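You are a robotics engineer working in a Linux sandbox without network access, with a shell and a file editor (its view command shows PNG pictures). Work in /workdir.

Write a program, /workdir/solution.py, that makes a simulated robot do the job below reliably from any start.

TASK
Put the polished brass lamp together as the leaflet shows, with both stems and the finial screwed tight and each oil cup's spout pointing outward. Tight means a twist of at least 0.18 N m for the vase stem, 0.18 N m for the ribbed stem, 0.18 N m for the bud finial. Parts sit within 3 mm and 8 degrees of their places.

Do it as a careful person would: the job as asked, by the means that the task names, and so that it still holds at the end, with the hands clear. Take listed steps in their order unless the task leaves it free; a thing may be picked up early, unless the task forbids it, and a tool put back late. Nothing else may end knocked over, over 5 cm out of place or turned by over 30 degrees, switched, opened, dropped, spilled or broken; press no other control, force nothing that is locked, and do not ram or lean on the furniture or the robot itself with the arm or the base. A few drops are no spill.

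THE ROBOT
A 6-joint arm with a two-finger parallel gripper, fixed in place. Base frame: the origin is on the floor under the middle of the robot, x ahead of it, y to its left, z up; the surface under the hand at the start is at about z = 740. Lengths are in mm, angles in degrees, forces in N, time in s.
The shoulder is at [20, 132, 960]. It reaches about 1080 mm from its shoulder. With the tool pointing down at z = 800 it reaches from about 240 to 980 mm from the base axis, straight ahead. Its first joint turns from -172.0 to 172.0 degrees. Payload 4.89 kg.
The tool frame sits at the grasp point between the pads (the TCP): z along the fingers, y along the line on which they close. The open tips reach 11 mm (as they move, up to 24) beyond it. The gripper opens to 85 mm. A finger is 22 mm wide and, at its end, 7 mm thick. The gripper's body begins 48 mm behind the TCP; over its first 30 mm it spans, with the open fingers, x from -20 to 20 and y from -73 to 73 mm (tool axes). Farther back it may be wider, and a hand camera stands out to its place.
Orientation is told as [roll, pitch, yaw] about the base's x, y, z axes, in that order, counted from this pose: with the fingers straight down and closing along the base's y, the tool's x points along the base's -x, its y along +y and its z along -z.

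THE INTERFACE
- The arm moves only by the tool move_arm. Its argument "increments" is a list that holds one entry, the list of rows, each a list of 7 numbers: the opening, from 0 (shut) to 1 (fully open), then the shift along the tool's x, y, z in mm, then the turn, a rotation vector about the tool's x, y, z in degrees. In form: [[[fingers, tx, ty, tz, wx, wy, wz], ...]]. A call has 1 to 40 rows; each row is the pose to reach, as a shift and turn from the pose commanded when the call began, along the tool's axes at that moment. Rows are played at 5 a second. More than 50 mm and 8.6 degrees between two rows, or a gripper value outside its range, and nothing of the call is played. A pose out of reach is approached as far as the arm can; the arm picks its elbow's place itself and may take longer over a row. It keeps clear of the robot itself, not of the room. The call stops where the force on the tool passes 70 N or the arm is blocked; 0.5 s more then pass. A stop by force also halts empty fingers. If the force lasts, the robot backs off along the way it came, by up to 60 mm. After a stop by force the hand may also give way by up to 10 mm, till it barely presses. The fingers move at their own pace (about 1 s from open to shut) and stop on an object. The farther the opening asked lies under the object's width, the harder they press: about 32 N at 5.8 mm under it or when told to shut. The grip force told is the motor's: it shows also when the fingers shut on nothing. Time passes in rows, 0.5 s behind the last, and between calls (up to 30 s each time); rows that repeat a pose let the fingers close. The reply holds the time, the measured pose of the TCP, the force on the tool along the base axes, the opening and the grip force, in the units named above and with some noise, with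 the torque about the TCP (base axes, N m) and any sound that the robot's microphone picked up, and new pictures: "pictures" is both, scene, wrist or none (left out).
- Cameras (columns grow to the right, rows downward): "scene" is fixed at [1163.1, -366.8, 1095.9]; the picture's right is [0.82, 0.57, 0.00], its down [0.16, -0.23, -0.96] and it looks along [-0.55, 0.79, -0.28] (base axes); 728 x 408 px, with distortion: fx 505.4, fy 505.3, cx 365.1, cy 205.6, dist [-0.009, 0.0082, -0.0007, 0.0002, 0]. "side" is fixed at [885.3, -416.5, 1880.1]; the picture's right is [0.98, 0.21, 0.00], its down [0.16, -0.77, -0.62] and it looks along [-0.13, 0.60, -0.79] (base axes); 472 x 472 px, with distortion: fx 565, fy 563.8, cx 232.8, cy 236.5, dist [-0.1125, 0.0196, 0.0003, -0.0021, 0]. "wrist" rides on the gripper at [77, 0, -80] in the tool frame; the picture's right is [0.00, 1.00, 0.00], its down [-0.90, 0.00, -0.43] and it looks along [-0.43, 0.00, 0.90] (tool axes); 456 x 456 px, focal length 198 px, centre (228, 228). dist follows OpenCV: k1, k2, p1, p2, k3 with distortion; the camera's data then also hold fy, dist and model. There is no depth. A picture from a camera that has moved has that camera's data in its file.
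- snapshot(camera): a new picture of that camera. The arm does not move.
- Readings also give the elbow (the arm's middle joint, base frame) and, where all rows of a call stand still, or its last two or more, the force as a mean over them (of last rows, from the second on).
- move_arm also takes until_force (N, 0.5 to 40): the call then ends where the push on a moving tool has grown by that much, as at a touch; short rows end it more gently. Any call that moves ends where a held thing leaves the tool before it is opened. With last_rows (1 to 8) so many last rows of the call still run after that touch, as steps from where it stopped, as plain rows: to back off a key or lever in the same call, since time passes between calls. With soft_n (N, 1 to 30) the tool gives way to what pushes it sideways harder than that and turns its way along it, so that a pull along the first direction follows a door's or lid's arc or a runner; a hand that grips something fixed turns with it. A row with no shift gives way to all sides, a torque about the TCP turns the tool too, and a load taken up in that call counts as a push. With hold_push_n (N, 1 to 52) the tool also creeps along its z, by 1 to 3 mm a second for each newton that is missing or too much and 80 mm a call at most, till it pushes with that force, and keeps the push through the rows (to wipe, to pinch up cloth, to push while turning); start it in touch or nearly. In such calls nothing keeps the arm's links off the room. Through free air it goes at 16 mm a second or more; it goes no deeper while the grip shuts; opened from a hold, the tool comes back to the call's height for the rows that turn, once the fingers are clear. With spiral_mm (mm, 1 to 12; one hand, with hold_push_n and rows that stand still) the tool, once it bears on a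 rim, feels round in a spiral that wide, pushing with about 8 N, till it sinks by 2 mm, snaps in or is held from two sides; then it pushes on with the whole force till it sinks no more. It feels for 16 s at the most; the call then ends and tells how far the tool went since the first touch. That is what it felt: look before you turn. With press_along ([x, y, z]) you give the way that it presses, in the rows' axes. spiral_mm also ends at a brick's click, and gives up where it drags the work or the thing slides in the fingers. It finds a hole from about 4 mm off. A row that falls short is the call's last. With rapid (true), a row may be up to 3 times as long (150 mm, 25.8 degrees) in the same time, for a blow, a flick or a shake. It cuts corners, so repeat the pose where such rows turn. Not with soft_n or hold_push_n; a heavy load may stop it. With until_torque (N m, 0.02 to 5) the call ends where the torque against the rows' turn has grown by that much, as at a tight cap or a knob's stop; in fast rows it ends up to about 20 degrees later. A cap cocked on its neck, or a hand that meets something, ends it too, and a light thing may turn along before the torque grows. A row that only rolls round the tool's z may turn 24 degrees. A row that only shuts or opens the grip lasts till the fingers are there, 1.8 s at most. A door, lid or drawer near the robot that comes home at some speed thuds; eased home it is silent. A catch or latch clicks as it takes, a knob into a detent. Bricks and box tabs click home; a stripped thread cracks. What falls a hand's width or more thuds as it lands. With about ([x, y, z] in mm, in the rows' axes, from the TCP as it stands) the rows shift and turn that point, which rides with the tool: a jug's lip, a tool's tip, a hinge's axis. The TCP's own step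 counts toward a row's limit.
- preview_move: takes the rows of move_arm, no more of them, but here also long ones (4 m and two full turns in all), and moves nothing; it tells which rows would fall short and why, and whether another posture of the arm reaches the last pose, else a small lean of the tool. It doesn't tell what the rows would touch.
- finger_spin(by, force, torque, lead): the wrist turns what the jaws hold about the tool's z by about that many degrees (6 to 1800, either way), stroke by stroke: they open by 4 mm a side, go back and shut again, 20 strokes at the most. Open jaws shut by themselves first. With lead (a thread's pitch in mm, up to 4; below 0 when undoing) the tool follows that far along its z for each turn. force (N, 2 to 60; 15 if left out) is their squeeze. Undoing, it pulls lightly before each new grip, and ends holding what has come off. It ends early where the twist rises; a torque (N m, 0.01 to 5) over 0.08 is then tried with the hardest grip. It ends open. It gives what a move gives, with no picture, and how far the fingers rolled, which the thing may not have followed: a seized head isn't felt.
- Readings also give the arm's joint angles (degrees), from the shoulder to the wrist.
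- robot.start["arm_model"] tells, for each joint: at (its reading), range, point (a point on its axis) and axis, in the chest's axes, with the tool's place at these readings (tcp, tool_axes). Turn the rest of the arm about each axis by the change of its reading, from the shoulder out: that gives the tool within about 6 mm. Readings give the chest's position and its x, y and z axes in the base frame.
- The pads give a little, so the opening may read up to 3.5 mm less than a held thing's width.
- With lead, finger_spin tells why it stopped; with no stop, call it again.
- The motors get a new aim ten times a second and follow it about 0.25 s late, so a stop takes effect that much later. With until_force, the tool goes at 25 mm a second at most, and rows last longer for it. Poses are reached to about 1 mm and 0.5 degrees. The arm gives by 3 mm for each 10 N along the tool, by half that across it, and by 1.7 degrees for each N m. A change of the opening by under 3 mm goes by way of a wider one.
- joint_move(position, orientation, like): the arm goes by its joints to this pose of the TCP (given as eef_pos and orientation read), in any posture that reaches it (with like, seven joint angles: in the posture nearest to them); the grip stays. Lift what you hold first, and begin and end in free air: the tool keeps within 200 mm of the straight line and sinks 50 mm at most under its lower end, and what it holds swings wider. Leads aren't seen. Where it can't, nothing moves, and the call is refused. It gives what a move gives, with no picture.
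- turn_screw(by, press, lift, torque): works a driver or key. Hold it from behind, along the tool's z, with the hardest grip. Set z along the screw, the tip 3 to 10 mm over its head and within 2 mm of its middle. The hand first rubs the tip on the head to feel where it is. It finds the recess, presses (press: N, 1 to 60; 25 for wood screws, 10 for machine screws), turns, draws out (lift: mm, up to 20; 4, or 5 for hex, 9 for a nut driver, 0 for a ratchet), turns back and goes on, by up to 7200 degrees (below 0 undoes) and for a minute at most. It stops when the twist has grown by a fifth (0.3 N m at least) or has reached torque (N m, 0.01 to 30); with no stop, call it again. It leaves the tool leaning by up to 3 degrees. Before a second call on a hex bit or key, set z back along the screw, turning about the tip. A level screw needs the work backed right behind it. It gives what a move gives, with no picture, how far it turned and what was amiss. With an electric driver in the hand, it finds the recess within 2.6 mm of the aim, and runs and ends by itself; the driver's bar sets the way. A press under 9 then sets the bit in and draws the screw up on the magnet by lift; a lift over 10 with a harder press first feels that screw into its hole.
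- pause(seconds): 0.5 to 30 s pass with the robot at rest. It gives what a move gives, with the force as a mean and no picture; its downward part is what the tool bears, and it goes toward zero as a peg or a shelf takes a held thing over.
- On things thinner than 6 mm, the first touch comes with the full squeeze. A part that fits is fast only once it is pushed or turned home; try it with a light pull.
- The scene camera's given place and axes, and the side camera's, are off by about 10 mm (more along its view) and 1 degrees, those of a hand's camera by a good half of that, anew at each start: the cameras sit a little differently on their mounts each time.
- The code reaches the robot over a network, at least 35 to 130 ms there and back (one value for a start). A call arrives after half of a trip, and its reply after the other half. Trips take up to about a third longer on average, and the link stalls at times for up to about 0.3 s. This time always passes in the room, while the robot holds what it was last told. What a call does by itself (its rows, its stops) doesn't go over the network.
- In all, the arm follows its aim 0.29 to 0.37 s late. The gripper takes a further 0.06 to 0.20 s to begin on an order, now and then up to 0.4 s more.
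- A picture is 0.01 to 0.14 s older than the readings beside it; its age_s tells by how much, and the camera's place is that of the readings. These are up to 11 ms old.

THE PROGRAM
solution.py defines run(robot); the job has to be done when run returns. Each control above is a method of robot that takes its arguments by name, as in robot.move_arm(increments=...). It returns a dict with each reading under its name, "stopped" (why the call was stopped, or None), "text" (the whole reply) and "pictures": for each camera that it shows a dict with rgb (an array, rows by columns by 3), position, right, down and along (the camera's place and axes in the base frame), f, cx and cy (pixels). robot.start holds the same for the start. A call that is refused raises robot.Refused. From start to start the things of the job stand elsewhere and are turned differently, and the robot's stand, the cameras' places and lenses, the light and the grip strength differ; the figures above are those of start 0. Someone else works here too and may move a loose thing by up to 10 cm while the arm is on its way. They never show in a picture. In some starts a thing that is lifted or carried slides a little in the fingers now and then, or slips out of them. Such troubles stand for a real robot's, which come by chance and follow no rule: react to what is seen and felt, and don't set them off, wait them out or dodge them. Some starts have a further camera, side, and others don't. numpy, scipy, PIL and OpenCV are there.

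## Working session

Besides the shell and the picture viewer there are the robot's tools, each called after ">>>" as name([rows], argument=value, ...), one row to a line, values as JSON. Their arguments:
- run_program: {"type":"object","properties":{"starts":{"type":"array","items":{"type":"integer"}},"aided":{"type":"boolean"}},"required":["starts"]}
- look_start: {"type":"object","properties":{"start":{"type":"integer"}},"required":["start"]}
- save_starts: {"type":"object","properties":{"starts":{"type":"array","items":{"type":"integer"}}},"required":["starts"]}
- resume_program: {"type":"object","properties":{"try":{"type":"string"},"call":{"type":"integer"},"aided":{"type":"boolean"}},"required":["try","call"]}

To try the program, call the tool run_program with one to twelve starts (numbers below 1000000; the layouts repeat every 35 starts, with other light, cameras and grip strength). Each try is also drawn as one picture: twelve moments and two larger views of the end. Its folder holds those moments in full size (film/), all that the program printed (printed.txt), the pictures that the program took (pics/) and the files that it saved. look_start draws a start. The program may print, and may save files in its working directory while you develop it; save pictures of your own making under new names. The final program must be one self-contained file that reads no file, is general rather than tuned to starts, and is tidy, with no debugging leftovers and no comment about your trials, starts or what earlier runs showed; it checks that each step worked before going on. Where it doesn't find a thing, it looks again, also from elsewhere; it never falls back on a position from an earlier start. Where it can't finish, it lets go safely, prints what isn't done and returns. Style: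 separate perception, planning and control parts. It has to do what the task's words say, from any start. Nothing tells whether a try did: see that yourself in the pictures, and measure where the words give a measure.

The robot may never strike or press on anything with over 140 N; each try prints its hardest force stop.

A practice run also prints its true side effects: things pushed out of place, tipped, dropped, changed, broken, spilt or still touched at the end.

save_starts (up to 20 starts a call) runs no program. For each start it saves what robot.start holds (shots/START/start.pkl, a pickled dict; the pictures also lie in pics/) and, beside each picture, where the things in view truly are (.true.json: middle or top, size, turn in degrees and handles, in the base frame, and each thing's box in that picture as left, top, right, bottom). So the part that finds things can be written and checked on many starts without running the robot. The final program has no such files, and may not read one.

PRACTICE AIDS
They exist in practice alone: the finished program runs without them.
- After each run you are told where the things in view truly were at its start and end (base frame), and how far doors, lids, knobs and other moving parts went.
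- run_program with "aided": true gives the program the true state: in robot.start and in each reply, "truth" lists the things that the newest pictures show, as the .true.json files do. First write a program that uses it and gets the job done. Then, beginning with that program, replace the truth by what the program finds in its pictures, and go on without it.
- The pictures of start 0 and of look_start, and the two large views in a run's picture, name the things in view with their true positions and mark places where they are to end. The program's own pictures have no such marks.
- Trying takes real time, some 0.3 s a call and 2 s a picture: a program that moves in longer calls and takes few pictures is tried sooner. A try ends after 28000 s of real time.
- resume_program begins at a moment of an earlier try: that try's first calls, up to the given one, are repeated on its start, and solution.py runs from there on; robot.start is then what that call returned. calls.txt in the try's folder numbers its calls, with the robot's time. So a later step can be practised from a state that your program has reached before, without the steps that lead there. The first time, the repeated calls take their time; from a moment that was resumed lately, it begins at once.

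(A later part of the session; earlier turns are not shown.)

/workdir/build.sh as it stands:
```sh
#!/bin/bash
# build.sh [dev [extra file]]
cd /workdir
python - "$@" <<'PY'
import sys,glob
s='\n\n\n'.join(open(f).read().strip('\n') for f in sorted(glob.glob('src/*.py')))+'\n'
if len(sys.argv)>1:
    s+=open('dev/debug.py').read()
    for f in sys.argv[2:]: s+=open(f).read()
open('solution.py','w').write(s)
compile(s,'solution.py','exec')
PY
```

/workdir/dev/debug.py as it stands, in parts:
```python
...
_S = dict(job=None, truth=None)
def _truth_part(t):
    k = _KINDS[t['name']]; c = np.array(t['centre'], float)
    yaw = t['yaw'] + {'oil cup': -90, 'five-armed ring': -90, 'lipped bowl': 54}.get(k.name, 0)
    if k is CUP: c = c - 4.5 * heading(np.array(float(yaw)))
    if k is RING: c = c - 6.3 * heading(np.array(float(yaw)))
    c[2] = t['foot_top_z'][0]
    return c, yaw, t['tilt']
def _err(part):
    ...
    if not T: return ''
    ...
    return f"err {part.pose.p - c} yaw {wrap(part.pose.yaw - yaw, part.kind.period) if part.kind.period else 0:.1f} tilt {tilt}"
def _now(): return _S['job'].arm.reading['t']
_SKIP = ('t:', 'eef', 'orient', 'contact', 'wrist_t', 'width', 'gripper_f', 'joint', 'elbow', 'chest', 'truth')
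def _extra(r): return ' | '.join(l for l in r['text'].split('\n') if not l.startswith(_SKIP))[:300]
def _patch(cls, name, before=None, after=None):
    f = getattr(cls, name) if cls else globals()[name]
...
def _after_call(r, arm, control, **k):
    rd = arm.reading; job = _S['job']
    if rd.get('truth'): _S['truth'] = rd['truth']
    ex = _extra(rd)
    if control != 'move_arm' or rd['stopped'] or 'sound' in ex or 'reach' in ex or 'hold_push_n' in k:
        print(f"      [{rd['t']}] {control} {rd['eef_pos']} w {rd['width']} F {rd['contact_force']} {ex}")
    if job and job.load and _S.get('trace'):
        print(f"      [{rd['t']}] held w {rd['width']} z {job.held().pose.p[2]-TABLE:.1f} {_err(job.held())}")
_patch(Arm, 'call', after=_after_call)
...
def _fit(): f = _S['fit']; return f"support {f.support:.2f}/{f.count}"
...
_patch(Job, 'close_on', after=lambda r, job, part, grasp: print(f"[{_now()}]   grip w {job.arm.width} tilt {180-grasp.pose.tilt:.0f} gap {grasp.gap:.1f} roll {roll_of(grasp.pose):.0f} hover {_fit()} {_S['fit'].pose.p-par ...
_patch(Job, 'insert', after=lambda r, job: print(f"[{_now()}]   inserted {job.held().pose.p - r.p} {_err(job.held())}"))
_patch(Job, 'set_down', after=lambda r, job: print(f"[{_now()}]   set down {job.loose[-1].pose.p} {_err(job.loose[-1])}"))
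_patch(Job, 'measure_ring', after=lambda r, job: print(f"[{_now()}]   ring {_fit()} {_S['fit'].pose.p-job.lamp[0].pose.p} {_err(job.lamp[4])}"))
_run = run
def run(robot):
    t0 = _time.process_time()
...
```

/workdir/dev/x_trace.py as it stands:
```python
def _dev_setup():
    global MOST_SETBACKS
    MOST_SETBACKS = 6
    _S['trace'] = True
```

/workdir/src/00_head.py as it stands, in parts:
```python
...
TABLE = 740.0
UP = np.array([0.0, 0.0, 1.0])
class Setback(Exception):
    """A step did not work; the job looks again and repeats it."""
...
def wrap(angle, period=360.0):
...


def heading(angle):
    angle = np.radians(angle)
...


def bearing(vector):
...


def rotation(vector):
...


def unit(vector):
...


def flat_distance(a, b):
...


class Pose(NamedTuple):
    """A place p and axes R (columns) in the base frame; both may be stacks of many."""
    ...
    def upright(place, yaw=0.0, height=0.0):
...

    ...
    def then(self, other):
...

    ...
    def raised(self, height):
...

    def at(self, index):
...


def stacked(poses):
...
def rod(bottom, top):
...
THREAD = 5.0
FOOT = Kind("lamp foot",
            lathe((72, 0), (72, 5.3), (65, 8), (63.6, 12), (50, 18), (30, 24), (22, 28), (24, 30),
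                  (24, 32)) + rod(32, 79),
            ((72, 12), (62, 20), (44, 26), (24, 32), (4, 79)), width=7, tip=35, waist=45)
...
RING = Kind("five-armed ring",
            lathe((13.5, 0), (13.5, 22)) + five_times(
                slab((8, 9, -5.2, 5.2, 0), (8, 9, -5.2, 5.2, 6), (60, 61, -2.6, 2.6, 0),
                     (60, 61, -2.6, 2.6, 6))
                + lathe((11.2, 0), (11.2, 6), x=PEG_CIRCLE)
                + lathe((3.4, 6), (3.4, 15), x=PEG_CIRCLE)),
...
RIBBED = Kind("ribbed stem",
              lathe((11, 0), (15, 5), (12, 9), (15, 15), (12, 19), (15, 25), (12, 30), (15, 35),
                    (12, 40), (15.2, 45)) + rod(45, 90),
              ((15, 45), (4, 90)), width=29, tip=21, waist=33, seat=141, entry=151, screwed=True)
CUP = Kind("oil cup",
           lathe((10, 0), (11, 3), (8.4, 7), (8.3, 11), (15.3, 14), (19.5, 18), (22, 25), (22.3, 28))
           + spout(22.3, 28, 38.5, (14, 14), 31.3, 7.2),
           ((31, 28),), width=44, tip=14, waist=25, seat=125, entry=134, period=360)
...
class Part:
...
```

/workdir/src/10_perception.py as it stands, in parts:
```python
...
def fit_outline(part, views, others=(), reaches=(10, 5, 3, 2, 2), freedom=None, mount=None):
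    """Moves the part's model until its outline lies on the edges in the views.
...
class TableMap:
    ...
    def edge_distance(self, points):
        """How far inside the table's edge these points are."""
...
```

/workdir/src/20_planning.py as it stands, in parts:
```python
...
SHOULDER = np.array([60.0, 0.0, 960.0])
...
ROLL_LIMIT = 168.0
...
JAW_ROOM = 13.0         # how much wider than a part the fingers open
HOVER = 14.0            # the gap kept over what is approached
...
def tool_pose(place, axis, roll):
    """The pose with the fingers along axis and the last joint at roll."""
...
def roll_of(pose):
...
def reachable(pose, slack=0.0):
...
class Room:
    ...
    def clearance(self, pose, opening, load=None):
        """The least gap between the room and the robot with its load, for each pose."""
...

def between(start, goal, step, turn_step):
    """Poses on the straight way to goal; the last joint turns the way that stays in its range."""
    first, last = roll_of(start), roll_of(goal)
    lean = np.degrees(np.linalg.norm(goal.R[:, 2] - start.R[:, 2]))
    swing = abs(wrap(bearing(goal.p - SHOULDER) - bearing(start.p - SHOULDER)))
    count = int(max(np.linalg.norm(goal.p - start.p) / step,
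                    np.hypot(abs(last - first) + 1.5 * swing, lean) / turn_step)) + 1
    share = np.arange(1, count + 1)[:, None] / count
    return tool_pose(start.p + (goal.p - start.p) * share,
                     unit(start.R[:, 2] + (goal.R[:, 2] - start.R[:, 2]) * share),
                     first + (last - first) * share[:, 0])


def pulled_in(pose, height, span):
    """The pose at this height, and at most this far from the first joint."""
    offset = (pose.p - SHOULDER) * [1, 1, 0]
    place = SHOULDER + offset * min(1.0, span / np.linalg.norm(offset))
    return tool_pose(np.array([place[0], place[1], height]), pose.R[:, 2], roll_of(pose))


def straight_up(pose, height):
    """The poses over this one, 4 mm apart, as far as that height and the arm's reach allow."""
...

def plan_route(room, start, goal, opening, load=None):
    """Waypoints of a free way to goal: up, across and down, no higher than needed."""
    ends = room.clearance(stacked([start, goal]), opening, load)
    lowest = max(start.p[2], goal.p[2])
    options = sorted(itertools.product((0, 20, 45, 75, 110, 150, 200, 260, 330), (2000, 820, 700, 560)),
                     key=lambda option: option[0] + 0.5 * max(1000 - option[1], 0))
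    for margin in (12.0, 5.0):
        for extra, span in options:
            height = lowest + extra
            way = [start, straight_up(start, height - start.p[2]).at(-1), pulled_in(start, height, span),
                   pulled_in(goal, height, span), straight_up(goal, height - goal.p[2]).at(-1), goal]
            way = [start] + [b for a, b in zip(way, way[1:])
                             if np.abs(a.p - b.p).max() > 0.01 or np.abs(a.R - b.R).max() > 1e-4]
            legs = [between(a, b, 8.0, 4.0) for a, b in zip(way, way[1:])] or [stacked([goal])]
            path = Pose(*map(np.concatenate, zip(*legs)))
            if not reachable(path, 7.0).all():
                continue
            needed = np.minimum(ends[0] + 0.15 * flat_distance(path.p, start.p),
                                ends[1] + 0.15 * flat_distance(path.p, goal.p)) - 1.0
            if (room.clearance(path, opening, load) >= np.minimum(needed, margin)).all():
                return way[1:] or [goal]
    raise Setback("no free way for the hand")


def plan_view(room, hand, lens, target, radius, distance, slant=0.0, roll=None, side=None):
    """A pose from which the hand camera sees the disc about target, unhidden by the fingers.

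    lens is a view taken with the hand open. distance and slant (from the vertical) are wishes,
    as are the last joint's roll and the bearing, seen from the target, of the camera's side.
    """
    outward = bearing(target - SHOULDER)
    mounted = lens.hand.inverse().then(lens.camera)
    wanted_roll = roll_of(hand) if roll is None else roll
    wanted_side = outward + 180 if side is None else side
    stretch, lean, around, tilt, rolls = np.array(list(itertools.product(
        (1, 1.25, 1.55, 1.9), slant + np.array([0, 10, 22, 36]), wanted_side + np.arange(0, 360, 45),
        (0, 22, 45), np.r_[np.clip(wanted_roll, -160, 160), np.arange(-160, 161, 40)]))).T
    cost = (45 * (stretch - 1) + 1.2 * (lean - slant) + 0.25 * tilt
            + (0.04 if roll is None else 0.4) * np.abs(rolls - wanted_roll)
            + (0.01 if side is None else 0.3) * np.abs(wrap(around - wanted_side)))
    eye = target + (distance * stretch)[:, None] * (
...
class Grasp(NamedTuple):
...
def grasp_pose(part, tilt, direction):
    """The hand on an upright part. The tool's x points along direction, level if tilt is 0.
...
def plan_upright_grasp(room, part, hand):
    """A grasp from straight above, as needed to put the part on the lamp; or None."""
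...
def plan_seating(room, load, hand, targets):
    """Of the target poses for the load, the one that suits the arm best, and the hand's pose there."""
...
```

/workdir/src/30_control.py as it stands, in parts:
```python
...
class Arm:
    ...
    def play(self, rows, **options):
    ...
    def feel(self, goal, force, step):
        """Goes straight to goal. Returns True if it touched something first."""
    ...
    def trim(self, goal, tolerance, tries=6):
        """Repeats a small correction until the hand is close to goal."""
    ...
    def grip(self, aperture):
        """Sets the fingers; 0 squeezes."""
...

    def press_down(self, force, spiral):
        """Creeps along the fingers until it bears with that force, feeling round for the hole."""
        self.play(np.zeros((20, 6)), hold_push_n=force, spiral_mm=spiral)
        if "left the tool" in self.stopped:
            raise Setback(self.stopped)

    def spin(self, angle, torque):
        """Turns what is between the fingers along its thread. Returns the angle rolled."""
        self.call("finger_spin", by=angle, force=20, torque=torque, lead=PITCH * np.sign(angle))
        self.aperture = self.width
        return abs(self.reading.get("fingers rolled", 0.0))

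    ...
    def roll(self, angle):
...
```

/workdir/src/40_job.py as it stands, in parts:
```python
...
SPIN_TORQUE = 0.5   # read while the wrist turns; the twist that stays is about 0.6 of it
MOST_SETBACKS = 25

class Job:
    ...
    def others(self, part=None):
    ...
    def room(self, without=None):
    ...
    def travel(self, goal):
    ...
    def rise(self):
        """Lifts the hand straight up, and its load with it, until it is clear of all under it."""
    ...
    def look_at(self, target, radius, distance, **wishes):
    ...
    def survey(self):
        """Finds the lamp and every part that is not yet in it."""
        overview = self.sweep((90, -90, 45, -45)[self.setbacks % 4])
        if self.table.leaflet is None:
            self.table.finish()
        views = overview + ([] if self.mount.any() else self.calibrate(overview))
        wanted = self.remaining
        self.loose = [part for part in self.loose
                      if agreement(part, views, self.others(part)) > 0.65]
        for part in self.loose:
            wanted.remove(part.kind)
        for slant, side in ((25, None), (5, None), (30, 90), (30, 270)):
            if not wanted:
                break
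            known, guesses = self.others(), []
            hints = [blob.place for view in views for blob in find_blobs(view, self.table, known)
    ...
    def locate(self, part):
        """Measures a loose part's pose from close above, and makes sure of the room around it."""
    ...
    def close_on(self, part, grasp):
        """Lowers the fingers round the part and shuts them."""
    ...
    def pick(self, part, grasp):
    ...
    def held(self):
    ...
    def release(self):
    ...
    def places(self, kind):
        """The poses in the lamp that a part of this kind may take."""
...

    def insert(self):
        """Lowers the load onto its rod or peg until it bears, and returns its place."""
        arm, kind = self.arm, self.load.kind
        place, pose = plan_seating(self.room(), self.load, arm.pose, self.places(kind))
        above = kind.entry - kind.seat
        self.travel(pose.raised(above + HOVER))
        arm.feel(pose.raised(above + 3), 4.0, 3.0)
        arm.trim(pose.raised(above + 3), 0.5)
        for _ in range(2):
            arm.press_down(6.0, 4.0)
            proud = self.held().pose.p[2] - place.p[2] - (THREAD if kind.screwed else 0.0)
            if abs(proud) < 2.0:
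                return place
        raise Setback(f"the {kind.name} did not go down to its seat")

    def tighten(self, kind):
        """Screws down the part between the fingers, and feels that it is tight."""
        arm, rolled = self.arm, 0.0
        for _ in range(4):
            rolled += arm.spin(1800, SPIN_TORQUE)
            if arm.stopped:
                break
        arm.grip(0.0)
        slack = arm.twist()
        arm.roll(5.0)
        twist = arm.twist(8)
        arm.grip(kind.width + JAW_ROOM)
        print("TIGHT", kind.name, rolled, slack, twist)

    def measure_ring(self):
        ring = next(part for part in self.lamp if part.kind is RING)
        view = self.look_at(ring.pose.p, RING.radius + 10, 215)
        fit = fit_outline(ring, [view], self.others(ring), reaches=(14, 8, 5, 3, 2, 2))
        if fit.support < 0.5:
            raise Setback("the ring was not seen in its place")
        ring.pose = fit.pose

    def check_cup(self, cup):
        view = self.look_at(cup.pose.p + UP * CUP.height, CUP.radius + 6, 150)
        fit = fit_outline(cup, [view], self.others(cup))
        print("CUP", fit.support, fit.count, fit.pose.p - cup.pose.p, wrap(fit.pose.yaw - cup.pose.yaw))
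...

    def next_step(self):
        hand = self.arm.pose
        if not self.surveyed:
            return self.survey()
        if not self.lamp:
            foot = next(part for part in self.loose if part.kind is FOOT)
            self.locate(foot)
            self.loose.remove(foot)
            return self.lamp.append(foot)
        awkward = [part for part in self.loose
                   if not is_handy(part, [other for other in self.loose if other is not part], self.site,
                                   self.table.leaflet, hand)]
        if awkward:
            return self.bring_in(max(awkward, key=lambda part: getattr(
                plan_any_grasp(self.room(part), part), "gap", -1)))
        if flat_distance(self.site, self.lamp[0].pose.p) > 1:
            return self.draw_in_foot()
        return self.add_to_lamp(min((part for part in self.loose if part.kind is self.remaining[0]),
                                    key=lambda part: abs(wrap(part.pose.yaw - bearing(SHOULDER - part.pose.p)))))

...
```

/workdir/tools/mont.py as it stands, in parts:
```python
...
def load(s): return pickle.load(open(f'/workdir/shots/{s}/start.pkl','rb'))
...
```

```bash
cd /workdir; cut -c1-260 runs/014_start0/printed.txt
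```

```text
0 large bead 110 2s:-0 3s:-0 DROP at [-0.7  0.8 70.5] landed [-5.36 -4.85] 747.0 tilt 0
1 oil cup 170 2s:0 3s:-0 5s:-0 7s:0 8s:-0 10s:0 14s:0 15s:-0 17s:-0 19s:1 21s:0
2 ribbed stem 240 2s:1 3s:-0 5s:0 7s:-1 9s:0 10s:0 14s:0 16s:-0 17s:-0 20s:-0 22s:0
3 small bead 110 2s:0 3s:-0 4s:-0 6s:0 8s:0 9s:-0 13s:-0 14s:0 16s:-0 18s:-0 19s:0
4 bud finial 170 2s:-0 3s:33/4 DROP at [ 0.7 -2.2 53.8] landed [2.26 2.43] 761.0 tilt 0
5 bud finial 240 2s:0 3s:0 5s:-0 7s:-0 9s:-0 10s:0 14s:0 16s:-0 17s:0 20s:0 22s:-0
6 ribbed stem 110 2s:0 3s:0 5s:0 6s:0 8s:-0 10s:-0 13s:-0 15s:-1 16s:0 18s:-1 20s:-0
7 small bead 170 2s:-0 3s:-0 4s:0 6s:0 8s:-0 10s:0 13s:0 15s:0 17s:-1 18s:-0 20s:0
8 drip plate 240 2s:0 3s:0 4s:0 7s:0 8s:0 10s:0 14s:0 15s:1 17s:1 19s:1 21s:1
9 drip plate 110 2s:0 3s:-0 5s:-0 6s:111 DROP at [ -0.6   0.  110.6] landed [1.66 0.9 ] 751.0 tilt 0
10 small bead 170 2s:1 3s:-0 5s:-0 6s:-0 8s:-0 10s:0 13s:0 15s:-0 17s:1 18s:0 20s:0
11 large bead 240 2s:0 3s:0 4s:-0 7s:0 8s:-0 10s:0 14s:0 15s:0 17s:0 19s:0 21s:-0
12 drip plate 110 2s:0 3s:-1 4s:-0 6s:0 7s:0 9s:-1 13s:-0 14s:-0 16s:0 18s:0 19s:0
13 ribbed stem 170 2s:0 3s:-0 5s:0 7s:-0 8s:3 10s:3 14s:3 15s:5 17s:4 19s:5 21s:5
14 drip plate 240 2s:0 3s:0 5s:0 7s:-0 8s:1 10s:0 14s:0 16s:-0 17s:0 19s:69 DROP at [ 0.9 -1.  69.5] landed [-0.81 -0.16] 751.0 tilt 0
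15 large bead 110 2s:0 3s:1 5s:0 6s:0 8s:1 9s:0 13s:0 15s:1 16s:0 18s:0 20s:1
16 oil cup 170 2s:-0 3s:1 5s:0 6s:1 8s:1 10s:0 13s:0 15s:-0 17s:-0 18s:1 20s:-0
17 oil cup 240 2s:-0 3s:0 5s:-0 7s:0 8s:-1 10s:-0 14s:-0 15s:-1 17s:0 19s:-0 21s:1
18 bud finial 110 2s:-0 3s:0 4s:-0 6s:0 8s:0 9s:-0 13s:-0 15s:0 16s:0 18s:-0 20s:-0
19 bud finial 170 2s:0 3s:-0 4s:-0 6s:0 8s:0 9s:1 13s:1 15s:1 16s:0 18s:1 20s:1
20 small bead 240 2s:-0 3s:1 5s:-0 7s:-0 8s:-0 10s:0 14s:1 15s:-0 17s:0 19s:2 21s:2
21 ribbed stem 110 2s:-0 3s:0 5s:-0 6s:-0 8s:0 10s:0 13s:0 15s:1 16s:-0 18s:-1 20s:-0
22 small bead 170 2s:-1 3s:1 4s:0 DROP at [ -1.1  -0.3 170.4] landed [-9.9  54.31] 746.0 tilt 180
23 large bead 240 2s:-1 3s:-0 4s:0 7s:-0 8s:0 10s:-0 14s:-0 15s:-0 17s:-1 19s:-0 21s:-1
24 ribbed stem 110 2s:-0 3s:-0 5s:0 6s:0 8s:1 9s:1 13s:1 15s:-0 16s:1 18s:-0 20s:0
25 drip plate 170 2s:0 3s:0 5s:0 6s:0 8s:0 10s:-0 13s:-0 15s:-0 17s:0 18s:0 20s:-0
26 large bead 240 2s:0 3s:0 5s:-0 7s:0 9s:0 10s:0 14s:0 16s:-0 17s:1 20s:1 21s:-0
27 oil cup 110 2s:-0 3s:-0 5s:-0 6s:-0 8s:0 9s:0 13s:-0 15s:0 16s:0 18s:-0 20s:-0
28 bud finial 170 2s:-0 3s:-0 5s:-0 7s:0 8s:0 10s:-0 14s:-0 15s:0 17s:0 19s:-0 21s:-0
29 drip plate 240 2s:-0 3s:-0 5s:-0 7s:2 9s:1 10s:-0 14s:-0 16s:-0 17s:0 20s:-0 21s:-0
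30 bud finial 110 2s:0 3s:-0 5s:1 6s:-0 8s:-0 10s:-0 13s:-0 15s:-0 16s:0 18s:-0 20s:-0
31 large bead 170 2s:-1 3s:-0 4s:-0 6s:-0 8s:-0 10s:-0 13s:0 15s:-0 17s:-0 18s:-0 20s:-0
32 ribbed stem 240 2s:-0 3s:3 4s:3 7s:3 9s:2 10s:3 14s:3 16s:3 17s:3 19s:2 21s:3
33 bud finial 110 2s:-0 3s:-1 5s:-0 6s:0 8s:0 9s:-0 13s:-0 15s:-0 16s:-0 18s:-0 20s:-0
34 drip plate 170 2s:0 3s:-0 4s:0 6s:1 8s:0 10s:-0 13s:1 15s:0 17s:-0 18s:1 20s:-0
35 large bead 240 2s:0 3s:0 4s:-0 7s:-0 8s:0 10s:0 14s:0 15s:0 17s:0 19s:0 21s:0
36 ribbed stem 110 2s:0 3s:0 4s:0 6s:1 8s:1 9s:1 13s:1 15s:-0 16s:0 18s:1 20s:0
37 drip plate 170 2s:0 3s:0 4s:0 6s:0 8s:-0 10s:-0 13s:-0 15s:-0 17s:0 18s:-0 20s:0
38 large bead 240 2s:0 3s:0 5s:-0 7s:1 9s:0 10s:0 14s:0 16s:1 17s:1 19s:-0 21s:-0
39 drip plate 110 2s:-0 3s:-0 5s:1 6s:-0 8s:1 9s:-0 13s:-0 15s:0 16s:0 18s:1 20s:0
40 bud finial 170 2s:-0 3s:0 5s:-0 7s:-0 8s:0 10s:1 14s:1 16s:0 17s:0 19s:0 21s:1
41 oil cup 240 2s:-0 3s:1 5s:0 7s:1 9s:0 10s:-0 14s:-0 16s:-0 17s:0 20s:0 21s:-0
42 bud finial 110 2s:0 3s:0 5s:0 6s:1 8s:0 9s:0 13s:0 15s:0 16s:1 18s:0 20s:0
43 drip plate 170 2s:1 3s:-0 5s:-0 6s:0 8s:8 10s:7 13s:7 15s:7 17s:8 18s:7 20s:7
44 large bead 240 2s:1 3s:-0 DROP at [-0.2  0.  69. ] landed [-24.12  27.22] 747.0 tilt 0
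cpu 11 sim 1593.6 setbacks 0
```

```bash
cd /workdir && python - <<'EOF'
p='/workdir/src/20_planning.py'
s=open(p).read()
old=s[s.index("def between("):s.index("def pulled_in(")]
s=s.replace(old,'''def between(start, goal, step, turn_step):
    """Poses on the straight way to goal; the last joint turns the way that stays in its range."""
    first, last = roll_of(start), roll_of(goal)
    turn = Rotation.from_matrix(goal.R @ start.R.T).as_rotvec(degrees=True)
    lean = np.degrees(np.linalg.norm(goal.R[:, 2] - start.R[:, 2]))
    swing = abs(wrap(bearing(goal.p - SHOULDER) - bearing(start.p - SHOULDER)))
    count = int(max(np.linalg.norm(goal.p - start.p) / step, np.linalg.norm(turn) / turn_step,
                    np.hypot(abs(last - first) + 1.2 * swing, lean) / turn_step)) + 1
    share = np.arange(1, count + 1)[:, None] / count
    direct = Pose(start.p + (goal.p - start.p) * share, rotation(turn * share) @ start.R)
    rolls = np.r_[first, roll_of(direct)]
    if np.abs(np.diff(rolls)).max() < 30 and np.abs(rolls).max() < ROLL_LIMIT + 4:
        return direct
    return tool_pose(direct.p, unit(start.R[:, 2] + (goal.R[:, 2] - start.R[:, 2]) * share),
                     first + (last - first) * share[:, 0])


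''')
old=s[s.index("def plan_route("):s.index("def plan_view(")]
s=s.replace(old,'''def plan_route(room, start, goal, opening, load=None):
    """Waypoints of a free way to goal: up, across and down. A load goes round rather than over."""
    ends = room.clearance(stacked([start, goal]), opening, load)
    lowest, across = max(start.p[2], goal.p[2]), np.cross(UP, unit(goal.p - start.p + 1e-6))
    options = itertools.product((0, 15, 30, 50, 75, 110, 150, 200, 260, 330), (2000, 820, 700, 560),
                                (0, -50, 50, -110, 110, -190, 190) if load else (0,))
    options = sorted(options, key=lambda o: o[0] + 0.5 * max(1000 - o[1], 0) + 0.25 * abs(o[2]))
    for margin in (12.0, 5.0):
        for extra, span, detour in options:
            height = lowest + extra
            way = [start, straight_up(start, height - start.p[2]).at(-1), pulled_in(start, height, span),
                   pulled_in(goal, height, span), straight_up(goal, height - goal.p[2]).at(-1), goal]
            if detour:
                cruise = between(way[2], way[3], 8.0, 4.0)
                middle = cruise.at(len(cruise.p) // 2)
                way.insert(3, Pose(middle.p + across * detour, middle.R))
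            way = [start] + [b for a, b in zip(way, way[1:])
                             if np.abs(a.p - b.p).max() > 0.01 or np.abs(a.R - b.R).max() > 1e-4]
            legs = [between(a, b, 8.0, 4.0) for a, b in zip(way, way[1:])] or [stacked([goal])]
            path = Pose(*map(np.concatenate, zip(*legs)))
            if not reachable(path, 7.0).all():
                continue
            needed = np.minimum(ends[0] + 0.15 * flat_distance(path.p, start.p),
                                ends[1] + 0.15 * flat_distance(path.p, goal.p)) - 1.0
            if (room.clearance(path, opening, load) >= np.minimum(needed, margin)).all():
                return way[1:] or [goal]
    raise Setback("no free way for the hand")


def plan_landing(room, table, start, goal, load):
    """A low pose beside the lamp from which the load is raised to goal; None if there is none."""
    low = goal.raised(TABLE + HOVER + 4 - goal.then(load.pose).p[2])
    spans, angles = np.array(list(itertools.product(np.arange(50.0, 260, 15), np.arange(0.0, 360, 15)))).T
    poses = Pose(low.p + heading(angles) * spans[:, None], np.repeat(low.R[None], len(spans), 0))
    free = ((room.clearance(poses, load.kind.width, load) > 14) & reachable(poses)
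            & reachable(poses.raised(goal.p[2] - low.p[2])) & (table.edge_distance(poses.p) > 110))
    cost = np.where(free, spans + 0.35 * flat_distance(poses.p, start.p), np.inf)
    return poses.at(np.argmin(cost)) if free.any() else None


''')
open(p,'w').write(s)

p='/workdir/src/30_control.py'
s=open(p).read()
old=s[s.index("    def press_down("):s.index("    def spin(")]
s=s.replace(old,'''    def press_down(self, depth, **options):
        """Creeps along the fingers, by about that depth, until the load bears."""
        self.play(np.zeros((int(depth / 3) + 7, 6)), hold_push_n=6.0, **options)
        if "left the tool" in self.stopped:
            raise Setback(self.stopped)

''')
open(p,'w').write(s)

p='/workdir/src/40_job.py'
s=open(p).read()
old=s[s.index("    def insert(self):"):s.index("    def next_step(self):")]
s=s.replace(old,'''    def insert(self):
        """Lowers the load onto its rod or peg until it bears, and returns its place.

        A part that has slid in the fingers bears early, so the depth alone may not tell whether
        it is on the rod. The hand then feels round, until it sinks or is held from two sides.
        """
        arm, kind = self.arm, self.load.kind
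        place, pose = plan_seating(self.room(), self.load, arm.pose, self.places(kind))
        above = kind.entry - kind.seat
        depth = above - (THREAD if kind.screwed else 0.0)
        landing = plan_landing(self.room(), self.table, arm.pose, pose.raised(above + HOVER), self.load)
        if landing is not None:
            self.travel(landing)
        self.travel(pose.raised(above + HOVER))
        if not arm.feel(pose.raised(above + 3), 3.0, 3.0):
            arm.trim(pose.raised(above + 3), 0.5)
        arm.press_down(depth + 3)
        if arm.pose.p[2] > pose.p[2] + above - 2.0:
            arm.press_down(depth, spiral_mm=4.0)
            if not arm.stopped:
                raise Setback(f"the hole of the {kind.name} was not found")
        proud = arm.pose.p[2] - (pose.p[2] + above - depth)
        if proud > 2.0:
            arm.press_down(proud)
            proud = arm.pose.p[2] - (pose.p[2] + above - depth)
        if not -2.5 < proud < MOST_SLIDE:
            raise Setback(f"the {kind.name} did not come to its seat")
        return place, proud

    def tighten(self, kind):
        """Screws down the part between the fingers, and feels that it is tight."""
        arm, rolled = self.arm, 0.0
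        for _ in range(4):
            rolled += arm.spin(1800, SPIN_TORQUE)
            if arm.stopped:
                break
        arm.grip(0.0)
        arm.roll(5.0)
        twist = arm.twist(8)
        print("TIGHT", kind.name, rolled, twist, arm.reading["gripper_force"])
        arm.grip(kind.width + JAW_ROOM)

    def measure_lamp(self):
        """Follows the foot, which may have shifted under the work."""
        foot = self.lamp[0]
        view = self.look_at(foot.pose.p + UP * 20, FOOT.radius + 10, 240, slant=35)
        fit = fit_outline(foot, [view], self.others(foot))
        if fit.support < 0.6 or fit.count < 40:
            raise Setback("the lamp was not seen in its place")
        shift = fit.pose.p - foot.pose.p
        for part in self.lamp:
            part.pose = Pose(part.pose.p + shift, part.pose.R)

    def measure_ring(self):
        ring = next(part for part in self.lamp if part.kind is RING)
        view = self.look_at(ring.pose.p, RING.radius + 10, 215)
        fit = fit_outline(ring, [view], self.others(ring), reaches=(14, 8, 5, 3, 2, 2))
        if fit.support < 0.5:
            raise Setback("the ring was not seen in its place")
        ring.pose = fit.pose

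    def aim_spout(self, cup):
        """Looks at a cup on its peg, and turns it until its spout points outward."""
        outward = cup.pose.yaw
        for _ in range(4):
            view = self.look_at(cup.pose.p + UP * CUP.height, CUP.radius + 6, 150)
            fit = fit_outline(cup, [view], self.others(cup), reaches=(12, 8, 5, 3, 2, 2))
            print("CUP", fit.support, fit.count, fit.pose.p - cup.pose.p, wrap(fit.pose.yaw - outward))
            if fit.support < 0.7 or flat_distance(fit.pose.p, cup.pose.p) > 3.5:
                break
            cup.pose = fit.pose
            if abs(wrap(cup.pose.yaw - outward)) < 3.0:
                return
            self.close_on(cup, Grasp(grasp_pose(cup, 0, outward), CUP.height - CUP.tip + HOVER, 0.0))
            self.arm.roll(wrap(cup.pose.yaw - outward))
            self.arm.grip(CUP.width + JAW_ROOM)
            cup.pose = Pose.upright(cup.pose.p, outward, CUP.seat)
            self.rise()
        raise Setback("the oil cup does not sit properly on its peg")

    def add_to_lamp(self, part):
        kind = part.kind
        self.locate(part)
        grasp = plan_upright_grasp(self.room(part), part, self.arm.pose)
        if grasp is None:
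            return
        self.pick(part, grasp)
        place, slide = self.insert()
        placed = Part(kind, place)
        self.lamp.append(placed)
        if kind.screwed:
            self.load = None
            if slide > 1.5:
                self.arm.grip(kind.width + JAW_ROOM)
                self.arm.feel(self.arm.pose.raised(-slide), 3.0, 1.0)
            self.tighten(kind)
        else:
            self.release()
        self.rise()
        if kind is CUP:
            return self.aim_spout(placed)
        self.measure_lamp()
        if kind is RIBBED:
            self.measure_ring()

''')
s=s.replace("MOST_SETBACKS = 25","MOST_SLIDE = 13.0   # how far a part can slide in the fingers and still be held\nMOST_SETBACKS = 25")
s=s.replace('''        wanted = self.remaining
        self.loose = [''','''        if len(self.lamp) == 1:
            self.loose.append(self.lamp.pop())
        wanted = self.remaining
        self.loose = [''')
open(p,'w').write(s)
p='/workdir/dev/debug.py'
s=open(p).read()
s=s.replace("job.held().pose.p - r.p}","job.held().pose.p - r[0].p}")
s=s.replace("_run = run\n","""_patch(Job, 'measure_lamp', after=lambda r, job: print(f"[{_now()}]   lamp {_fit()} {job.lamp[0].pose.p} {_err(job.lamp[0])}"))
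_run = run
""")
s=s.replace("""    if job and job.load and _S.get('trace'):
        print(""","""    if job and job.load and _S.get('trace') and (arm.width < 5 or _big(job.held())):
        print(""")
s=s.replace("def _now():","""def _big(part):
    T = [t for t in (_S['truth'] or []) if t['name'] == part.kind.name]
    if not T: return False
    c, yaw, tilt = min((_truth_part(t) for t in T), key=lambda x: np.linalg.norm(x[0] - part.pose.p))
    return np.linalg.norm(c - part.pose.p) > 2.5 or tilt > 2
def _now():""")
s=s.replace("def _extra(r): return ' | '.join(l for l in r['text'].split('\\n') if not l.startswith(_SKIP))[:300]","def _extra(r): return ' | '.join(l.split(';')[0] for l in r['text'].split('\\n') if not l.startswith(_SKIP + ('mean', 'joints allow')))[:300]")
s=s.replace("if control != 'move_arm' or rd['stopped'] or 'sound' in ex or 'reach' in ex or 'hold_push_n' in k:","if control != 'move_arm' or rd['stopped'] or 'heard' in ex or 'reach' in ex or 'spiral_mm' in k:")
open(p,'w').write(s)
EOF
sed -i 's/MOST_SETBACKS = 6/MOST_SETBACKS = 7/' dev/x_trace.py; ./build.sh dev dev/x_trace.py
```

```text
(no output)
```

>>> run_program(starts=[1,2,4], aided=true)

```text
start 1: the program ran to its end; ended at 429 s after 208 calls; force stops 0; side effects: none; picture: runs/015_start1/film.png
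truly, at the start (base frame, mm): lamp foot middle [572.0, 558.0, 779.0], turned -37.0 degrees; drip plate middle [253.0, 512.0, 751.0], turned 173.0 degrees; large bead middle [148.0, 772.0, 747.0], turned -103.0 degrees; five-armed ring middle [457.0, 759.0, 751.0], turned 47.0 degrees; oil cup middle [700.0, 616.0, 754.0], turned 37.0 degrees; oil cup middle [716.0, 388.0, 754.0], turned -78.0 degrees; oil cup middle [728.0, 505.0, 754.0], turned -64.0 degrees; oil cup middle [745.0, 224.0, 754.0], turned -4.0 degrees; oil cup middle [441.0, 380.0, 754.0], turned -166.0 degrees; lipped bowl middle [488.0, 281.0, 752.0], turned 30.0 degrees; small bead middle [881.0, 385.0, 746.0], turned 17.0 degrees; vase stem middle [514.0, 443.0, 781.0], turned -90.0 degrees; ribbed stem middle [376.0, 888.0, 785.0], turned 158.0 degrees; bud finial middle [872.0, 317.0, 761.0], turned 34.0 degrees
truly, at the end (base frame, mm): lamp foot middle [572.0, 558.0, 779.0], turned -37.0 degrees; drip plate middle [253.0, 512.0, 751.0], turned 173.0 degrees; large bead middle [148.0, 772.0, 747.0], turned -103.0 degrees; five-armed ring middle [457.0, 759.0, 751.0], turned 47.0 degrees; oil cup middle [687.0, 611.0, 757.0], turned 61.0 degrees; oil cup middle [716.0, 388.0, 754.0], turned -78.0 degrees; oil cup middle [728.0, 505.0, 754.0], turned -64.0 degrees; oil cup middle [745.0, 224.0, 754.0], turned -4.0 degrees; oil cup middle [441.0, 380.0, 754.0], turned -166.0 degrees; lipped bowl middle [488.0, 281.0, 752.0], turned 30.0 degrees; small bead middle [881.0, 385.0, 746.0], turned 17.0 degrees; vase stem middle [514.0, 443.0, 781.0], turned -90.0 degrees; ribbed stem middle [299.0, 800.0, 785.0], turned 161.0 degrees; bud finial middle [872.0, 317.0, 761.0], turned 34.0 degrees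; leaflet middle [779.0, 770.0, 873.0], turned -44.0 degrees
16.69 740.  ] err [-0.45 -0.31  0.  ] yaw 0.0 tilt 0
[126.1] located lamp foot [572.03 558.43 740.  ] support 1.00/586 err [0.03 0.43 0.  ] yaw 0.0 tilt 0
[131.1] located ribbed stem [374.86 888.31 740.  ] support 1.00/101 err [-1.14  0.31  0.  ] yaw 0.0 tilt 0
[150.9]   grip w 28.5 tilt 34 gap 42.4 roll -120 hover support 0.98/63 [ 0.35 -0.52  0.  ]
      [158.9] move_arm [289.4, 798.5, 787.1] w 28.5 F [0.5, -0.6, -2.0] stopped in row 16: the force on the tool changed by as much as was asked
[162.8]   set down [298.45 799.37 740.  ] err [-0.55 -0.63  0.  ] yaw 0.0 tilt 0
[169.0] located oil cup [696.99 619.67 740.  ] support 1.00/181 err [-0.31  0.08  0.  ] yaw 0.4 tilt 0
[185.0]   grip w 43.5 tilt 0 gap 31.0 roll 123 hover support 0.66/188 [-0.43  0.12  0.  ]
      [188.7] move_arm [687.8, 577.0, 824.1] w 0.0 F [-1.4, -1.3, -1.2] stopped in row 8: the held thing left the tool
      [188.7] held w 0.0 z 47.7 err [  4.48 -36.39  62.7 ] yaw -25.8 tilt 60
Looking again: stopped in row 8: the held thing left the tool; the commanded pose is now the measured one
[228.4] survey done, 39 pictures, leaflet [710.2  697.76 740.  ] 47
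     ribbed stem [298.45 799.37 740.  ] err [-0.55 -0.63  0.  ] yaw 0.0 tilt 0
     oil cup [677.14 609.95 740.  ] err [-5.92 -3.23 15.  ] yaw -33.4 tilt 60
[230.7] located lamp foot [572.04 558.5  740.  ] support 1.00/596 err [0.04 0.5  0.  ] yaw 0.0 tilt 0
Looking again: the oil cup is not where it was
[273.0] survey done, 51 pictures, leaflet [710.2  697.76 740.  ] 47
[280.1] located lamp foot [572.12 558.56 740.  ] support 1.00/588 err [0.12 0.56 0.  ] yaw 0.0 tilt 0
Looking again: the oil cup is not where it was
[319.3] survey done, 62 pictures, leaflet [710.2  697.76 740.  ] 47
[325.4] located lamp foot [572.02 558.28 740.  ] support 1.00/596 err [0.02 0.28 0.  ] yaw 0.0 tilt 0
Looking again: the oil cup is not where it was
[368.7] survey done, 74 pictures, leaflet [710.2  697.76 740.  ] 47
[375.8] located lamp foot [572.21 558.76 740.  ] support 1.00/588 err [0.21 0.76 0.  ] yaw 0.0 tilt 0
Looking again: the oil cup is not where it was
[414.4] survey done, 85 pictures, leaflet [710.2  697.76 740.  ] 47
[420.7] located lamp foot [572.31 558.47 740.  ] support 1.00/594 err [0.31 0.47 0.  ] yaw 0.0 tilt 0
Looking again: the oil cup is not where it was
Not done: drip plate, large bead, vase stem, five-armed ring, ribbed stem, oil cup, oil cup, oil cup, oil cup, oil cup, lipped bowl, small bead, bud finial
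cpu 42 sim 429.3 setbacks 7

start 2: the program ran to its end; ended at 1766 s after 612 calls; force stops 0; side effects: none; picture: runs/015_start2/film.png
truly, at the start (base frame, mm): lamp foot middle [752.0, 535.0, 779.0], turned -107.0 degrees; drip plate middle [424.0, 460.0, 751.0], turned 95.0 degrees; large bead middle [318.0, 709.0, 747.0], turned -94.0 degrees; five-armed ring middle [548.0, 629.0, 751.0], turned 46.0 degrees; oil cup middle [886.0, 211.0, 754.0], turned -100.0 degrees; oil cup middle [1014.0, 276.0, 754.0], turned 160.0 degrees; oil cup middle [791.0, 257.0, 754.0], turned -91.0 degrees; oil cup middle [663.0, 338.0, 754.0], turned 13.0 degrees; oil cup middle [966.0, 352.0, 754.0], turned 66.0 degrees; lipped bowl middle [844.0, 392.0, 752.0], turned -54.0 degrees; small bead middle [675.0, 419.0, 746.0], turned -136.0 degrees; vase stem middle [534.0, 804.0, 781.0], turned 148.0 degrees; ribbed stem middle [412.0, 829.0, 785.0], turned -7.0 degrees; bud finial middle [776.0, 116.0, 761.0], turned -168.0 degrees
truly, at the end (base frame, mm): lamp foot middle [717.0, 508.0, 779.0], turned -106.0 degrees; drip plate middle [717.0, 509.0, 783.0], turned 85.0 degrees; large bead middle [718.0, 509.0, 801.0], turned -124.0 degrees; five-armed ring middle [718.0, 503.0, 870.0], turned 4.0 degrees; oil cup middle [671.0, 563.0, 879.0], turned -140.0 degrees; oil cup middle [754.0, 569.0, 879.0], turned 148.0 degrees; oil cup middle [652.0, 483.0, 879.0], turned -67.0 degrees; oil cup middle [722.0, 439.0, 879.0], turned 4.0 degrees; oil cup middle [785.0, 493.0, 879.0], turned 76.0 degrees; lipped bowl middle [718.0, 508.0, 938.0], turned -66.0 degrees; small bead middle [717.0, 509.0, 956.0], turned -132.0 degrees; vase stem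 middle [717.0, 508.0, 850.0], turned 103.0 degrees; ribbed stem middle [717.0, 508.0, 926.0], turned -58.0 degrees; bud finial middle [717.0, 508.0, 983.0], turned -165.0 degrees; leaflet middle [904.0, 686.0, 873.0], turned -44.0 degrees
wn [740.71 300.58 740.  ] err [0.22 0.31 0.  ] yaw 0.3 tilt 0
[1382.0] survey done, 113 pictures, leaflet [842.91 618.71 740.  ] 46
     oil cup [740.71 300.58 740.  ] err [0.22 0.31 0.  ] yaw 0.3 tilt 0
[1387.5] located oil cup [739.98 300.54 740.  ] support 1.00/178 err [-0.51  0.27  0.  ] yaw 0.5 tilt 0
[1401.7]   grip w 43.6 tilt 0 gap 42.3 roll 137 hover support 0.83/169 [-0.64 -0.57  0.  ]
[1424.0]   inserted [ 0.89 -0.41  0.1 ] err [ 0.4  -0.65  0.1 ] yaw 0.7 tilt 0
CUP 1.0 84 [-0.29 -0.33  0.  ] -0.04078677671469677
[1440.0] located lipped bowl [842.35 391.89 740.  ] support 0.83/306 err [-1.65 -0.11  0.  ] yaw -0.1 tilt 0
[1451.8]   grip w 21.6 tilt 0 gap 17.9 roll 8 hover support 1.00/245 [ 0.29 -0.13  0.  ]
      [1479.5] move_arm [717.0, 507.9, 959.1] w 21.6 F [-0.3, 0.4, 0.8] the tool went since the first touch: [-0.8, -1.5, -45.1] | stopped in row 22: it sank and bears again, or is held from two sides
[1479.5]   inserted [-0.56 -1.51 -0.4 ] err [-0.72 -0.51 -0.4 ] yaw 1.8 tilt 0
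[1491.5]   lamp support 0.90/79 [716.7  510.03 740.  ] err [-0.3   2.03  0.  ] yaw 0.0 tilt 0
[1494.3] located small bead [559.61 401.35 740.  ] support 0.92/377 err [-0.39  0.35  0.  ] yaw 0.0 tilt 0
[1506.4]   grip w 31.5 tilt 0 gap 30.4 roll 7 hover support 0.67/203 [0.82 0.22 0.  ]
[1524.3]   inserted [ 0.38 -0.97  0.1 ] err [0.07 0.06 0.1 ] yaw 0.0 tilt 0
[1533.5]   lamp support 0.94/84 [716.42 510.78 740.  ] err [-0.58  2.78  0.  ] yaw 0.0 tilt 0
[1536.9] located bud finial [774.76 115.65 740.  ] support 0.76/200 err [-1.24 -0.35  0.  ] yaw 0.0 tilt 0
[1551.5]   grip w 28.9 tilt 0 gap 33.4 roll -1 hover support 0.82/166 [-0.55  0.23  0.  ]
      [1575.0] move_arm [716.9, 508.0, 997.6] w 28.3 F [0.4, 0.7, 0.5] the tool went since the first touch: [0.7, -2.9, -2.5] | stopped in row 8: it sank and bears again, or is held from two sides
[1575.0]   inserted [ 0.6  -2.65  6.6 ] err [ 0.02  0.13 -0.4 ] yaw 0.0 tilt 0
      [1643.1] finger_spin [717.5, 508.5, 993.7] w 43.9 F [0.6, -0.4, -0.6] fingers rolled: 1050.0 | strokes: 7
      [1706.4] finger_spin [717.4, 508.4, 990.8] w 43.9 F [0.3, 0.5, -0.7] fingers rolled: 900.0 | strokes: 6
      [1744.5] finger_spin [717.9, 508.2, 989.4] w 43.2 F [-0.2, -0.5, -0.3] fingers rolled: 232.0 | strokes: 4 | stopped: it turns too hard, or the strokes slip, at about 0.34 N m
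TIGHT bud finial 2182.0 0.095 21.5
[1765.8]   lamp support 0.89/92 [716.67 509.83 740.  ] err [-0.33  1.83  0.  ] yaw 0.0 tilt 0
cpu 101 sim 1765.8 setbacks 6

start 4: the program ran to its end; ended at 1135 s after 442 calls; force stops 0; side effects: none; picture: runs/015_start4/film.png
truly, at the start (base frame, mm): lamp foot middle [655.0, 385.0, 779.0], turned -154.0 degrees; drip plate middle [406.0, 509.0, 751.0], turned -42.0 degrees; large bead middle [488.0, 678.0, 747.0], turned 27.0 degrees; five-armed ring middle [355.0, 796.0, 751.0], turned 125.0 degrees; oil cup middle [774.0, 307.0, 754.0], turned 129.0 degrees; oil cup middle [962.0, 140.0, 754.0], turned 16.0 degrees; oil cup middle [699.0, 96.0, 754.0], turned -105.0 degrees; oil cup middle [751.0, 486.0, 754.0], turned 76.0 degrees; oil cup middle [898.0, 259.0, 754.0], turned 132.0 degrees; lipped bowl middle [519.0, 290.0, 752.0], turned 71.0 degrees; small bead middle [787.0, 178.0, 746.0], turned -36.0 degrees; vase stem middle [244.0, 523.0, 781.0], turned -126.0 degrees; ribbed stem middle [633.0, 886.0, 785.0], turned -145.0 degrees; bud finial middle [850.0, 432.0, 761.0], turned 142.0 degrees
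truly, at the end (base frame, mm): lamp foot middle [655.0, 385.0, 779.0], turned -155.0 degrees; drip plate middle [655.0, 385.0, 783.0], turned -62.0 degrees; large bead middle [655.0, 386.0, 801.0], turned -4.0 degrees; five-armed ring middle [661.0, 383.0, 870.0], turned 73.0 degrees; oil cup middle [625.0, 184.0, 754.0], turned 124.0 degrees; oil cup middle [657.0, 314.0, 879.0], turned 1.0 degrees; oil cup middle [589.0, 362.0, 879.0], turned -70.0 degrees; oil cup middle [722.0, 365.0, 879.0], turned 67.0 degrees; oil cup middle [920.0, 239.0, 755.0], turned 101.0 degrees; lipped bowl middle [519.0, 290.0, 752.0], turned 71.0 degrees; small bead middle [787.0, 178.0, 746.0], turned -36.0 degrees; vase stem middle [655.0, 385.0, 850.0], turned -180.0 degrees; ribbed stem middle [654.0, 385.0, 926.0], turned 160.0 degrees; bud finial middle [850.0, 432.0, 761.0], turned 142.0 degrees; leaflet middle [937.0, 601.0, 873.0], turned -42.0 degrees
2 err [0.54 0.53 0.  ] yaw -0.5 tilt 0
[761.3]   grip w 43.4 tilt 0 gap 43.5 roll 12 hover support 0.91/173 [ 0.58 -0.55  0.  ]
[777.8]   inserted [0.17 0.29 0.  ] err [0.46 0.16 0.  ] yaw -0.9 tilt 0
CUP 1.0 88 [0.5 0.9 0. ] 1.3710049517956122
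[791.3] located oil cup [599.19 581.62 740.  ] support 0.99/177 err [1.34 0.86 0.  ] yaw 0.1 tilt 0
[802.9]   grip w 43.5 tilt 0 gap 20.1 roll -120 hover support 0.91/172 [-0.83  0.15  0.  ]
[819.1]   inserted [-0.32  0.39 -0.7 ] err [ 0.85 -0.43 -0.7 ] yaw 6.2 tilt 0
CUP 1.0 79 [0.01 0.81 0.  ] -6.470512967315074
Looking again: the oil cup is not under the hand
[864.8] survey done, 59 pictures, leaflet [883.   519.73 740.  ] 49
     oil cup [622.13 181.75 740.  ] err [0.86 0.26 0.  ] yaw 0.2 tilt 0
[871.6] located oil cup [961.18 144.56 740.  ] support 1.00/179 err [0.42 0.24 0.  ] yaw 0.1 tilt 0
[884.1]   grip w 43.4 tilt 0 gap 43.5 roll -105 hover support 0.96/170 [-0.09  0.11  0.  ]
[905.6]   inserted [ 0.15  0.23 -0.2 ] err [ 0.42  0.81 -0.2 ] yaw 0.1 tilt 0
CUP 0.9438202247191011 89 [0.57 0.74 0.  ] 0.03839646322273893
Looking again: the arm fell short of its aim
[951.6] survey done, 69 pictures, leaflet [883.   519.73 740.  ] 49
[957.5] located oil cup [895.04 255.59 740.  ] support 1.00/175 err [ 0.38 -0.4   0.  ] yaw 0.6 tilt 0
[968.6]   grip w 43.6 tilt 0 gap 43.5 roll 146 hover support 0.63/169 [-0.44 -0.12  0.  ]
      [972.8] move_arm [840.5, 334.9, 824.2] w 0.1 F [0.0, 1.5, 0.0] stopped in row 9: the held thing left the tool
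      [972.8] held w 0.1 z 47.5 err [-73.66  97.12  64.5 ] yaw 35.4 tilt 61
Looking again: stopped in row 9: the held thing left the tool; the commanded pose is now the measured one
[1016.3] survey done, 79 pictures, leaflet [883.   519.73 740.  ] 49
     oil cup [917.42 232.86 740.  ] err [ 1.83 -5.28 17.  ] yaw 30.4 tilt 60
Looking again: the oil cup is not where it was
[1058.8] survey done, 89 pictures, leaflet [883.   519.73 740.  ] 49
Looking again: the oil cup is not where it was
      [1097.5] move_arm [135.2, 391.6, 1111.0] w 85.1 F [-0.2, 0.7, 0.8] out of reach, approached as far as the arm can: row 10 (row 10: the arm would meet the robot's body
Looking again: the arm fell short of its aim
[1127.1] survey done, 106 pictures, leaflet [883.   519.73 740.  ] 49
     oil cup [917.25 232.71 740.  ] err [ 1.67 -5.43 17.  ] yaw 30.7 tilt 60
Looking again: the oil cup is not where it was
Not done: oil cup, oil cup, lipped bowl, small bead, bud finial
cpu 48 sim 1135.0 setbacks 7
```

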